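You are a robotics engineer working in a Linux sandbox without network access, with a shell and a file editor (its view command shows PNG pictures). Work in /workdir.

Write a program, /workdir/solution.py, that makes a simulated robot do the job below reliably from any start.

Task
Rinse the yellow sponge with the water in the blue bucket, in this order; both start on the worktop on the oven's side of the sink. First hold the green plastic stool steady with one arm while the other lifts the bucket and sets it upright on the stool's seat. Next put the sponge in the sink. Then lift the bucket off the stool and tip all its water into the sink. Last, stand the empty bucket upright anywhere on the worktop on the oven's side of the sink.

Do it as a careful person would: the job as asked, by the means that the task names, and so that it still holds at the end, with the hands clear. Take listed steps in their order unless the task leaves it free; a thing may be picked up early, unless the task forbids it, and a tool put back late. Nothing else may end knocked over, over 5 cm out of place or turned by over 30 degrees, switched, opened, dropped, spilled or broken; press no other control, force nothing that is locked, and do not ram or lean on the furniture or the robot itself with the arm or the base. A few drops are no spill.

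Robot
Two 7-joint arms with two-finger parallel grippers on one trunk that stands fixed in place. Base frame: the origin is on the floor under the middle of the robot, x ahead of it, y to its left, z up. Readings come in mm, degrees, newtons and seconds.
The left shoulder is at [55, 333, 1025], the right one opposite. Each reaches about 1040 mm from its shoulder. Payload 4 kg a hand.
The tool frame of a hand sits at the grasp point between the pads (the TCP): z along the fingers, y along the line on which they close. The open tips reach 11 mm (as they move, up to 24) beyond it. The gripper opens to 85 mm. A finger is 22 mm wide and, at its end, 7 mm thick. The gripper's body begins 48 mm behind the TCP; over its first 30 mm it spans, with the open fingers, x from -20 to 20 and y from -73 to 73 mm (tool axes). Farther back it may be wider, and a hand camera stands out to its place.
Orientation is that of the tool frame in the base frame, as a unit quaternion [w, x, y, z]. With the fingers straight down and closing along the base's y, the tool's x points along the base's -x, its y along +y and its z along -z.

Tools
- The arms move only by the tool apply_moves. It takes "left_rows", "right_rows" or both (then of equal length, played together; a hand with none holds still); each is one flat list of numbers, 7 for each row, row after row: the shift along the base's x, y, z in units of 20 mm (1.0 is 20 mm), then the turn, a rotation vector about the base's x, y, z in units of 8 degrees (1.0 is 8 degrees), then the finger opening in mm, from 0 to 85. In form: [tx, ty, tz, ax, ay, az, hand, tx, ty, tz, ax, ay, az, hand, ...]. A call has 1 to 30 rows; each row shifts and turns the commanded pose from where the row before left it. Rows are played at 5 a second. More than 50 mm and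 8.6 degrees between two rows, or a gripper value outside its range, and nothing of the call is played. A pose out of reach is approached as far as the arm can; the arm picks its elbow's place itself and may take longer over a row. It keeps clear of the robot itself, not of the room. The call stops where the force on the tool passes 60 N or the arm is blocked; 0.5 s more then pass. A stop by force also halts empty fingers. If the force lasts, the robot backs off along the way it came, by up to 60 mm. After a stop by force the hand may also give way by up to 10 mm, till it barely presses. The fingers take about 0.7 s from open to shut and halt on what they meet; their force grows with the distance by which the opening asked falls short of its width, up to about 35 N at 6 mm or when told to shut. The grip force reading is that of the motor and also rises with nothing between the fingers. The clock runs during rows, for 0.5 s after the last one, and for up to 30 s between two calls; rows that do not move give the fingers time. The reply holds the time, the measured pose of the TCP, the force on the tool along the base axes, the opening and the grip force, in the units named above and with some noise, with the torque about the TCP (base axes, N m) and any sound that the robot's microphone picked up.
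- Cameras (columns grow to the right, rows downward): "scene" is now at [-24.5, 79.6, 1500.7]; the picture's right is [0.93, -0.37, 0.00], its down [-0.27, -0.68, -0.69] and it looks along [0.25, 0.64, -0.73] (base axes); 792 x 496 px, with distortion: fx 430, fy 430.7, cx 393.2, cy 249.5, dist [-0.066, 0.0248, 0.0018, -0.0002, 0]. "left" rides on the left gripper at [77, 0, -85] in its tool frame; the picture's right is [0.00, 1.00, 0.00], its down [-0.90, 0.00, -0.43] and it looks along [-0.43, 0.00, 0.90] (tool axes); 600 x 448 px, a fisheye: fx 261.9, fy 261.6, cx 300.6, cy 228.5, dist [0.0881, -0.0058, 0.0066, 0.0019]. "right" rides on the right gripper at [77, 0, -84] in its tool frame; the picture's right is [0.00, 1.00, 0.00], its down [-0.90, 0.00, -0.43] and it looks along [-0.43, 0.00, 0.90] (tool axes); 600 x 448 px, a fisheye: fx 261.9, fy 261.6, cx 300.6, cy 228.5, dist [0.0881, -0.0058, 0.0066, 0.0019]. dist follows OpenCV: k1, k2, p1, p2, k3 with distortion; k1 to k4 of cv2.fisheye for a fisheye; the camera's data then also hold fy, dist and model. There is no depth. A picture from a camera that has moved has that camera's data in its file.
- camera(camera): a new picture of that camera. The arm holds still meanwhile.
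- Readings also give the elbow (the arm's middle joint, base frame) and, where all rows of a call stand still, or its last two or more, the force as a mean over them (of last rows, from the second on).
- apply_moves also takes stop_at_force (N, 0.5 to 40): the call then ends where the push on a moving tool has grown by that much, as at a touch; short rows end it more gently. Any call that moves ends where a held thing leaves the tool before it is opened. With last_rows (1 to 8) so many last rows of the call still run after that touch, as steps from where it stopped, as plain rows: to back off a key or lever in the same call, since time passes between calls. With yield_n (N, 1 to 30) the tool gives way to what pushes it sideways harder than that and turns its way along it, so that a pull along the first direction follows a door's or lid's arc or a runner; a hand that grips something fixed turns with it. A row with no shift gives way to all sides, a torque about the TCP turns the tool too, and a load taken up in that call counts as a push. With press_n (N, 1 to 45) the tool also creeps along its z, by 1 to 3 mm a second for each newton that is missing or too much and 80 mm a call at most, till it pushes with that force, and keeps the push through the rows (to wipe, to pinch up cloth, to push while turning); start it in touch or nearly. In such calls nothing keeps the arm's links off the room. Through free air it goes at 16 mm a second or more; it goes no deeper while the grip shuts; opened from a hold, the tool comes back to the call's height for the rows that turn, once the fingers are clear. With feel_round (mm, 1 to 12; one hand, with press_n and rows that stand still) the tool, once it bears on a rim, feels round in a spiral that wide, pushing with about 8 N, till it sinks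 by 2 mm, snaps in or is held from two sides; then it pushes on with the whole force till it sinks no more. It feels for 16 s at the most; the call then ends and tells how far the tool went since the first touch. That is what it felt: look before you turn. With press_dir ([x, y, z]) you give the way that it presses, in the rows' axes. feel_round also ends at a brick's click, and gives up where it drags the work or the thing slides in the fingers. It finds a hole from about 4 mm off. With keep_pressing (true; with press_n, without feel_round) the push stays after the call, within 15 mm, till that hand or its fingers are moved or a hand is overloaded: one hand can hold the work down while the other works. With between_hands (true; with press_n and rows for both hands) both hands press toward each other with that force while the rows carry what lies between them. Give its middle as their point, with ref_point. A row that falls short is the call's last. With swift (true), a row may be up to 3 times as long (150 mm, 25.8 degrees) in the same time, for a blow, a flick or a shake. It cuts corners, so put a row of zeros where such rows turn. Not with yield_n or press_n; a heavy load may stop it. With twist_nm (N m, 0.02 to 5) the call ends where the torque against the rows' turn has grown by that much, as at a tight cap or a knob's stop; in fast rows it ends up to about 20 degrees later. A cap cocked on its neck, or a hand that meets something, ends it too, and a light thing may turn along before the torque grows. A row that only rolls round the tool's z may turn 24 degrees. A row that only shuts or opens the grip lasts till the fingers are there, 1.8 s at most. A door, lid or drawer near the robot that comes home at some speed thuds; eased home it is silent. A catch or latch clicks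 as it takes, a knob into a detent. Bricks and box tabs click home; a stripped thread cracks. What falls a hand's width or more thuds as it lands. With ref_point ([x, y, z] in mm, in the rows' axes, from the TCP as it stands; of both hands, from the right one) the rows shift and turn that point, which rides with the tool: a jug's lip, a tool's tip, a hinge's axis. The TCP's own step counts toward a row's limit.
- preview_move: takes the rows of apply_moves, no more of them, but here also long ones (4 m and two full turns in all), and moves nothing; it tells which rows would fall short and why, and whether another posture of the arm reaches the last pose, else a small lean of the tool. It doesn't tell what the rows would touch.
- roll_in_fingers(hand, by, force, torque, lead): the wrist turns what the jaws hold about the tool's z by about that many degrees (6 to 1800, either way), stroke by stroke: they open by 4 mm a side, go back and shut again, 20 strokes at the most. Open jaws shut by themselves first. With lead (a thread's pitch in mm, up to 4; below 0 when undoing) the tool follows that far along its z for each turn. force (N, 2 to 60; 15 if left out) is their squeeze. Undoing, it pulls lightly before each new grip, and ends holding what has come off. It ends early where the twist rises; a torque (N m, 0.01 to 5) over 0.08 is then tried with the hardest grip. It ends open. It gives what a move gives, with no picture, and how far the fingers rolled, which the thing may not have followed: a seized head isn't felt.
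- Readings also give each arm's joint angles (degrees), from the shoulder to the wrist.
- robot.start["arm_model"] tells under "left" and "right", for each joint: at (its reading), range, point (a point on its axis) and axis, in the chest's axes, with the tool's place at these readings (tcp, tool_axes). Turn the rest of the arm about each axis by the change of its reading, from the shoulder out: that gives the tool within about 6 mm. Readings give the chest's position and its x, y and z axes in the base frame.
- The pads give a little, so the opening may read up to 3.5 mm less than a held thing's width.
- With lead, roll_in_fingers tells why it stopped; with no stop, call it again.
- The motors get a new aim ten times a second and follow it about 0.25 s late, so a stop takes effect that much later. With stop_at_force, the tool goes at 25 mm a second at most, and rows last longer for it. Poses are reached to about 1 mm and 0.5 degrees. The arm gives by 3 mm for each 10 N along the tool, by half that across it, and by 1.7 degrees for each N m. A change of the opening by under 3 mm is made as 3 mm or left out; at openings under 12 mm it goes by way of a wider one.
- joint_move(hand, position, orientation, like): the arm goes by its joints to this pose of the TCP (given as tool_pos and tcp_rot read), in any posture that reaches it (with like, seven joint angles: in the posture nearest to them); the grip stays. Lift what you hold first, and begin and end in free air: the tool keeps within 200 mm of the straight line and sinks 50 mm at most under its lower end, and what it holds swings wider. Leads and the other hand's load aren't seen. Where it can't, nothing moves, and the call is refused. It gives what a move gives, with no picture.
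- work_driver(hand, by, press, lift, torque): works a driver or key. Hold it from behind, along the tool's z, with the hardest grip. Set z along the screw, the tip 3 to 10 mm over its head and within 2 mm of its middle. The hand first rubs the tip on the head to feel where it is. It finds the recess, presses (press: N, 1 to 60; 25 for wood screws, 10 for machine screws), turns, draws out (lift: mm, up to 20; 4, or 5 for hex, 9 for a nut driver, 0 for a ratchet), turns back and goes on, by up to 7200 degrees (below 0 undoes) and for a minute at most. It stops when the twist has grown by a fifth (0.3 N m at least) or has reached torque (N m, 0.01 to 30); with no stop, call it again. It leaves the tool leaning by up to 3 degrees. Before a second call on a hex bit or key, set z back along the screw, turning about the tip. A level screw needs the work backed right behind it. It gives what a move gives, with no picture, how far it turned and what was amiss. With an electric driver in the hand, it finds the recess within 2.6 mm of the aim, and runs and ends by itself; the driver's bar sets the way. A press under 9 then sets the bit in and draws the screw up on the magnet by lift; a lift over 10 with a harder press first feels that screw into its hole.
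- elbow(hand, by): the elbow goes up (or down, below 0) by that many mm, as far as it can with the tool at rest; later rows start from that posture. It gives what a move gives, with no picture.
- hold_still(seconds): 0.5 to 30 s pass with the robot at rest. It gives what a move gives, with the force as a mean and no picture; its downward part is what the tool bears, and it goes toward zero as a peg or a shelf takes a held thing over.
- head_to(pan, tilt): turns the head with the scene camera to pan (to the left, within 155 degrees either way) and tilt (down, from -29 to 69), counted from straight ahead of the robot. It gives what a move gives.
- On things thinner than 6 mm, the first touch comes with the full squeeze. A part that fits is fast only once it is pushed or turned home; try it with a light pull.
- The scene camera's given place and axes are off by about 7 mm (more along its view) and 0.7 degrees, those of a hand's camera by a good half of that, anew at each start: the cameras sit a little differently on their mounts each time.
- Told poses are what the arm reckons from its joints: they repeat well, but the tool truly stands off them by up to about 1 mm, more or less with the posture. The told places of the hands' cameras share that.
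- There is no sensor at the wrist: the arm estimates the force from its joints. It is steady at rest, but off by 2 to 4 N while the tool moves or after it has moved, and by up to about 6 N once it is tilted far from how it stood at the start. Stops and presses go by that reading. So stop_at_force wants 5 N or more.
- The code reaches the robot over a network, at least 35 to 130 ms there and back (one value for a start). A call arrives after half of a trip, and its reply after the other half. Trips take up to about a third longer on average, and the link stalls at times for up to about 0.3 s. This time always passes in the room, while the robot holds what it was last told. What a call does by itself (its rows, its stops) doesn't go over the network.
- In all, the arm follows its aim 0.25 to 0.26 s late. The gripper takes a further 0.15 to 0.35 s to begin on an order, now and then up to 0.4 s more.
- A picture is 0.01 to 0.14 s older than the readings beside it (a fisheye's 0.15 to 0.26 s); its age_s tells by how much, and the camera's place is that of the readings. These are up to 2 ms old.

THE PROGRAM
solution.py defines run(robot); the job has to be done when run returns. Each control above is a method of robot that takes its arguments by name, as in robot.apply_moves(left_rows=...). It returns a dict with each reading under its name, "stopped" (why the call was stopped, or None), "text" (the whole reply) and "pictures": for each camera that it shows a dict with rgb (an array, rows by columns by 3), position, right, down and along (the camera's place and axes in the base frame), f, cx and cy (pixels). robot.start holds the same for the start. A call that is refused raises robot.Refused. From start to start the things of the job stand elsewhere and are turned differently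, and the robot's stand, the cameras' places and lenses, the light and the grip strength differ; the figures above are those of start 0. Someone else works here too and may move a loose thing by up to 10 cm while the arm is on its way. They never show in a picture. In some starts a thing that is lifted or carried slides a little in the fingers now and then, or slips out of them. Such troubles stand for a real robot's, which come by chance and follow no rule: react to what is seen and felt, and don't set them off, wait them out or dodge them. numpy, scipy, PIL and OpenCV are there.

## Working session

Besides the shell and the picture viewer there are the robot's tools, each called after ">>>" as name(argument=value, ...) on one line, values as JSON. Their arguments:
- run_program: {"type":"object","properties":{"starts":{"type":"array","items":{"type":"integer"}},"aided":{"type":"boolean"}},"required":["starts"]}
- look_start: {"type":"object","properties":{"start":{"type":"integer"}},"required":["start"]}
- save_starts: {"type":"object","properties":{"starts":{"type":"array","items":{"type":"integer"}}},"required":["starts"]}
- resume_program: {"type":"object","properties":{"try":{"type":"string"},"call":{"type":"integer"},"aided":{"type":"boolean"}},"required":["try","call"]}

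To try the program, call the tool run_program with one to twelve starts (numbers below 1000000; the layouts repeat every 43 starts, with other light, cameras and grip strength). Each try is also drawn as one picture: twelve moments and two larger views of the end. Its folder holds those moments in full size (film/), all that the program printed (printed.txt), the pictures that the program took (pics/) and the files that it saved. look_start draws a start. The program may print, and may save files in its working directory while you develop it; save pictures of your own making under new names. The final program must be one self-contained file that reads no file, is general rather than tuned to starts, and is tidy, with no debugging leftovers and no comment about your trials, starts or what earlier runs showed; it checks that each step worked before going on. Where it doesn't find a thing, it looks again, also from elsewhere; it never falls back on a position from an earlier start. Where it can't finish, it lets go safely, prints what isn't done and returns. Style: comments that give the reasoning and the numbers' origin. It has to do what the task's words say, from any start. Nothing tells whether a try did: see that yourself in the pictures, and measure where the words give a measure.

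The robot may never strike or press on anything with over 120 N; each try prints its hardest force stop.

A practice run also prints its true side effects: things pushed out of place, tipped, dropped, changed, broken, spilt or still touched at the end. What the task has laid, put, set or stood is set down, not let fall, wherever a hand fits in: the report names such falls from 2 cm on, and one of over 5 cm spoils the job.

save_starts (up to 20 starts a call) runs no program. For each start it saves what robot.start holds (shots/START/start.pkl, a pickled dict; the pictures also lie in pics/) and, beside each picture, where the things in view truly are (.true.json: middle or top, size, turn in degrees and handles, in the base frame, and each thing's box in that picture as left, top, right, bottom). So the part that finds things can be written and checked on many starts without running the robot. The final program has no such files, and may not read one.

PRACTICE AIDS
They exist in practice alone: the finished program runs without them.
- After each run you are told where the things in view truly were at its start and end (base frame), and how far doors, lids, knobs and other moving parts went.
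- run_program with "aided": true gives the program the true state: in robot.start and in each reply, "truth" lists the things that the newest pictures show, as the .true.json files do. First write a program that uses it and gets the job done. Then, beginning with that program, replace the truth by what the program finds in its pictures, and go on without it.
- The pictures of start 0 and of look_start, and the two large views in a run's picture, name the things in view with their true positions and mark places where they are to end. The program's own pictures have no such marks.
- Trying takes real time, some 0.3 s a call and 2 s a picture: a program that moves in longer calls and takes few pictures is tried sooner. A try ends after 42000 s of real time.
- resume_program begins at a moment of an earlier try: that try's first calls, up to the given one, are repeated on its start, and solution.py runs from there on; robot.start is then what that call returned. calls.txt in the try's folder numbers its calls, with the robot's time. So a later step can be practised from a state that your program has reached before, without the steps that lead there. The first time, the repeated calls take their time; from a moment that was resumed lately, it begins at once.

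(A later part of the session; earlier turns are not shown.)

>>> run_program(starts=[8,28,29,30,42], aided=true)

```text
start 8: the program ran to its end; ended at 711 s after 253 calls; force stops 0; side effects: none; picture: runs/020_start8/film.png
truly, at the start (base frame, mm): plastic stool middle [34.0, 665.0, 225.0], turned -102.0 degrees; bucket middle [528.0, 772.0, 1042.0], turned 81.0 degrees; green stool seat top [34.0, 665.0, 450.0], turned -102.0 degrees; sponge middle [765.0, 857.0, 926.0]; sink bowl inside top [543.0, 278.0, 740.0], turned -90.0 degrees; sink bowl middle [544.0, 278.0, 752.0], turned -90.0 degrees; left baking unit worktop top [538.0, 907.0, 910.0], turned -90.0 degrees; tap spout middle [700.0, 278.0, 1182.0], turned to 0.0 degrees (shut 0.0, open 60.0); tap lever middle [778.0, 219.0, 982.0], turned to -0.0 degrees (shut 0.0, open 40.0); pastry brush middle [410.0, -270.0, 916.0], turned -178.0 degrees; washing-up liquid middle [750.0, -220.0, 1022.0], turned -90.0 degrees
truly, at the end (base frame, mm): plastic stool middle [28.0, 671.0, 225.0], turned -102.0 degrees; bucket middle [378.0, 708.0, 1042.0], turned 109.0 degrees; green stool seat top [28.0, 671.0, 450.0], turned -102.0 degrees; sink bowl inside top [543.0, 278.0, 740.0], turned -90.0 degrees; sink bowl middle [544.0, 278.0, 752.0], turned -90.0 degrees; left baking unit sink cupboard door middle [277.0, 472.0, 443.0], turned to 0.0 degrees (shut 0.0, open 94.0)
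truly, parts that move: tap spout turns from 0 (shut) to 60 (open) degrees: 0 at the start, 0 to 0 on the way, 0 at the end; tap lever turns from 0 (shut) to 40 (open) degrees: -0 at the start, -0 to -0 on the way, -0 at the end; bucket handle turns from 93 (shut) to -93 (open) degrees: 93 at the start, 73.4 to 93 on the way, 93 at the end; kitchen scale tare button slides from 0 (shut) to 2 (open) mm: -0 at the start, -0 to -0 on the way, -0 at the end; left baking unit sink cupboard door turns from 0 (shut) to 94 (open) degrees: 0 at the start, 0 to 0 on the way, 0 at the end; top baking unit drawer slides from 0 (shut) to 475 (open) mm: 0 at the start, 0 to 0 on the way, 0 at the end; second baking unit drawer slides from 0 (shut) to 475 (open) mm: 0 at the start, 0 to 0 on the way, 0 at the end; right baking unit sink cupboard door turns from 0 (shut) to 94 (open) degrees: 0 at the start, 0 to 0 on the way, 0 at the end
Hitch: the stool does not show where it was.
Done.

start 28: the program ran to its end; ended at 497 s after 193 calls; force stops 0; side effects: none; picture: runs/020_start28/film.png
truly, at the start (base frame, mm): plastic stool middle [316.0, -356.0, 225.0], turned -130.0 degrees; bucket middle [739.0, 205.0, 1042.0], turned 176.0 degrees; green stool seat top [316.0, -356.0, 450.0], turned -130.0 degrees; sponge middle [1007.0, -43.0, 926.0]; sink bowl middle [895.0, -372.0, 752.0], turned -90.0 degrees
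truly, at the end (base frame, mm): plastic stool middle [314.0, -357.0, 225.0], turned -129.0 degrees; bucket middle [729.0, 40.0, 1042.0], turned 163.0 degrees; green stool seat top [314.0, -357.0, 450.0], turned -129.0 degrees; sponge middle [895.0, -422.0, 756.0]; sink bowl inside top [893.0, -372.0, 740.0], turned -90.0 degrees; sink bowl middle [895.0, -372.0, 752.0], turned -90.0 degrees; left baking unit worktop top [888.0, 256.0, 910.0], turned -90.0 degrees; bucket handle middle [769.0, 167.0, 1148.0], turned to 93.0 degrees (shut 93.0, open -93.0)
truly, parts that move: bucket handle turns from 93 (shut) to -93 (open) degrees: 93 at the start, 83.8 to 93 on the way, 93 at the end; kitchen scale tare button slides from 0 (shut) to 2 (open) mm: -0 at the start, -0 to -0 on the way, -0 at the end; left baking unit sink cupboard door turns from 0 (shut) to 94 (open) degrees: 0 at the start, 0 to 0 on the way, 0 at the end; right baking unit sink cupboard door turns from 0 (shut) to 94 (open) degrees: 0 at the start, 0 to 0 on the way, 0 at the end; tap spout turns from 0 (shut) to 60 (open) degrees: 0 at the start, 0 to 0 on the way, 0 at the end; tap lever turns from 0 (shut) to 40 (open) degrees: -0 at the start, -0 to -0 on the way, -0 at the end; top baking unit drawer slides from 0 (shut) to 475 (open) mm: 0 at the start, 0 to 0 on the way, 0 at the end; dial turns from 0 (shut) to 355 (open) degrees: 0 at the start, 0 to 0 on the way, 0 at the end
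Hitch: no route leads to the bucket.
Done.

start 29: the program ran to its end; ended at 128 s after 44 calls; force stops 0; side effects: bucket tipped; stool is still touched; bucket is still touched; picture: runs/020_start29/film.png
truly, at the start (base frame, mm): plastic stool middle [480.0, -177.0, 225.0], turned 141.0 degrees; bucket middle [741.0, -725.0, 1042.0], turned -93.0 degrees; green stool seat top [480.0, -177.0, 450.0], turned 141.0 degrees; sponge middle [528.0, -849.0, 926.0]; sink bowl inside top [128.0, -893.0, 740.0], turned 180.0 degrees; sink bowl middle [128.0, -894.0, 752.0], turned 180.0 degrees; bucket handle middle [608.0, -718.0, 1148.0], turned to 93.0 degrees (shut 93.0, open -93.0)
truly, at the end (base frame, mm): plastic stool middle [453.0, -181.0, 225.0], turned 136.0 degrees; bucket middle [758.0, -326.0, 459.0], turned -22.0 degrees; green stool seat top [453.0, -181.0, 450.0], turned 136.0 degrees; sponge middle [528.0, -849.0, 926.0]; sink bowl inside top [128.0, -893.0, 740.0], turned 180.0 degrees; sink bowl middle [128.0, -894.0, 752.0], turned 180.0 degrees; left baking unit worktop top [756.0, -888.0, 910.0], turned 180.0 degrees; bucket handle middle [715.0, -488.0, 483.0], turned to 93.0 degrees (shut 93.0, open -93.0); bottom deck oven temperature dial middle [1205.0, -396.0, 732.0], turned to 0.0 degrees (shut 0.0, open 270.0)
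truly, parts that move: bucket handle turns from 93 (shut) to -93 (open) degrees: 93 at the start, 93 to 93 on the way, 93 at the end; kitchen scale tare button slides from 0 (shut) to 2 (open) mm: -0 at the start, -0 to -0 on the way, -0 at the end; bottom deck oven temperature dial turns from 0 (shut) to 270 (open) degrees: 0 at the start, 0 to 0 on the way, 0 at the end; top baking unit drawer slides from 0 (shut) to 475 (open) mm: 0 at the start, 0 to 0 on the way, 0 at the end
Hitch: the stool does not show where it was.
Hitch: the right arm was stopped on its way.
Letting go is not safe: the right arm was stopped on its way.
Not done: set the bucket on the held stool; put the sponge in the sink; tip the water into the sink and stand the bucket on the worktop; leave the stool where it stood.

start 30: the program ran to its end; ended at 846 s after 309 calls; force stops 0; side effects: none; picture: runs/020_start30/film.png
truly, at the start (base frame, mm): plastic stool middle [228.0, -527.0, 225.0], turned 158.0 degrees; bucket middle [658.0, -133.0, 1042.0], turned -141.0 degrees; green stool seat top [228.0, -527.0, 450.0], turned 158.0 degrees; sponge middle [975.0, 27.0, 926.0]; sink bowl inside top [743.0, -622.0, 740.0], turned -90.0 degrees; sink bowl middle [745.0, -622.0, 752.0], turned -90.0 degrees; left baking unit worktop top [738.0, 7.0, 910.0], turned -90.0 degrees; bucket handle middle [574.0, -30.0, 1148.0], turned to 93.0 degrees (shut 93.0, open -93.0); kitchen scale tare button middle [524.0, 176.0, 929.0], slid to -0.0 (shut 0.0, open 2.0); kitchen scale middle [610.0, 231.0, 919.0], turned -90.0 degrees
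truly, at the end (base frame, mm): plastic stool middle [216.0, -508.0, 225.0], turned 162.0 degrees; bucket middle [603.0, -203.0, 1042.0], turned 157.0 degrees; green stool seat top [216.0, -508.0, 450.0], turned 162.0 degrees; sink bowl inside top [743.0, -622.0, 740.0], turned -90.0 degrees; sink bowl middle [745.0, -622.0, 752.0], turned -90.0 degrees; left baking unit worktop top [738.0, 7.0, 910.0], turned -90.0 degrees; bucket handle middle [656.0, -81.0, 1148.0], turned to 93.0 degrees (shut 93.0, open -93.0); left baking unit sink cupboard door middle [477.0, -428.0, 443.0], turned to 0.0 degrees (shut 0.0, open 94.0); right baking unit sink cupboard door middle [477.0, -816.0, 443.0], turned to 0.0 degrees (shut 0.0, open 94.0); kitchen scale tare button middle [524.0, 176.0, 929.0], slid to -0.0 (shut 0.0, open 2.0)
truly, parts that move: bucket handle turns from 93 (shut) to -93 (open) degrees: 93 at the start, 78.8 to 93 on the way, 93 at the end; kitchen scale tare button slides from 0 (shut) to 2 (open) mm: -0 at the start, -0 to -0 on the way, -0 at the end; tap spout turns from 0 (shut) to 60 (open) degrees: 0 at the start, 0 to 0 on the way, 0 at the end; tap lever turns from 0 (shut) to 40 (open) degrees: -0 at the start, -0 to -0 on the way, -0 at the end; right baking unit sink cupboard door turns from 0 (shut) to 94 (open) degrees: 0 at the start, 0 to 0 on the way, 0 at the end; left baking unit sink cupboard door turns from 0 (shut) to 94 (open) degrees: 0 at the start, 0 to 0 on the way, 0 at the end; top baking unit drawer slides from 0 (shut) to 475 (open) mm: 0 at the start, 0 to 0 on the way, 0 at the end; second baking unit drawer slides from 0 (shut) to 475 (open) mm: 0 at the start, 0 to 0 on the way, 0 at the end
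Hitch: the stool does not show where it was.
Hitch: the right arm was stopped on its way.
Hitch: the sponge does not show where it was.
Hitch: the stool does not show where it was.
Done.

start 42: the program ran to its end; ended at 390 s after 162 calls; force stops 0; side effects: none; picture: runs/020_start42/film.png
truly, at the start (base frame, mm): plastic stool middle [494.0, -62.0, 225.0], turned -42.0 degrees; bucket middle [492.0, 387.0, 1042.0], turned 15.0 degrees; green stool seat top [494.0, -62.0, 450.0], turned -42.0 degrees; sponge middle [801.0, 691.0, 926.0]; sink bowl inside top [965.0, 156.0, 740.0], turned -45.0 degrees; sink bowl middle [966.0, 157.0, 752.0], turned -45.0 degrees; left baking unit worktop top [517.0, 597.0, 910.0], turned -45.0 degrees; bucket handle middle [527.0, 259.0, 1148.0], turned to 93.0 degrees (shut 93.0, open -93.0); kitchen scale tare button middle [292.0, 568.0, 929.0], slid to -0.0 (shut 0.0, open 2.0); kitchen scale middle [314.0, 668.0, 919.0], turned -45.0 degrees; top baking unit drawer middle [446.0, 579.0, 787.0], slid to 0.0 (shut 0.0, open 475.0)
truly, at the end (base frame, mm): plastic stool middle [490.0, -61.0, 225.0], turned -41.0 degrees; bucket middle [653.0, 505.0, 1042.0], turned 19.0 degrees; green stool seat top [490.0, -61.0, 450.0], turned -41.0 degrees; sink bowl inside top [965.0, 156.0, 740.0], turned -45.0 degrees; sink bowl middle [966.0, 157.0, 752.0], turned -45.0 degrees; left baking unit worktop top [517.0, 597.0, 910.0], turned -45.0 degrees; bucket handle middle [697.0, 380.0, 1148.0], turned to 93.0 degrees (shut 93.0, open -93.0)
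truly, parts that move: bucket handle turns from 93 (shut) to -93 (open) degrees: 93 at the start, 84.9 to 93 on the way, 93 at the end; kitchen scale tare button slides from 0 (shut) to 2 (open) mm: -0 at the start, -0 to -0 on the way, -0 at the end; top baking unit drawer slides from 0 (shut) to 475 (open) mm: 0 at the start, 0 to 0 on the way, 0 at the end; left baking unit sink cupboard door turns from 0 (shut) to 94 (open) degrees: 0 at the start, 0 to 0 on the way, 0 at the end; right baking unit sink cupboard door turns from 0 (shut) to 94 (open) degrees: 0 at the start, 0 to 0 on the way, 0 at the end; tap spout turns from 0 (shut) to 60 (open) degrees: 0 at the start, 0 to 0 on the way, 0 at the end; tap lever turns from 0 (shut) to 40 (open) degrees: -0 at the start, -0 to -0 on the way, -0 at the end; second baking unit drawer slides from 0 (shut) to 475 (open) mm: 0 at the start, 0 to 0 on the way, 0 at the end
Done.
```

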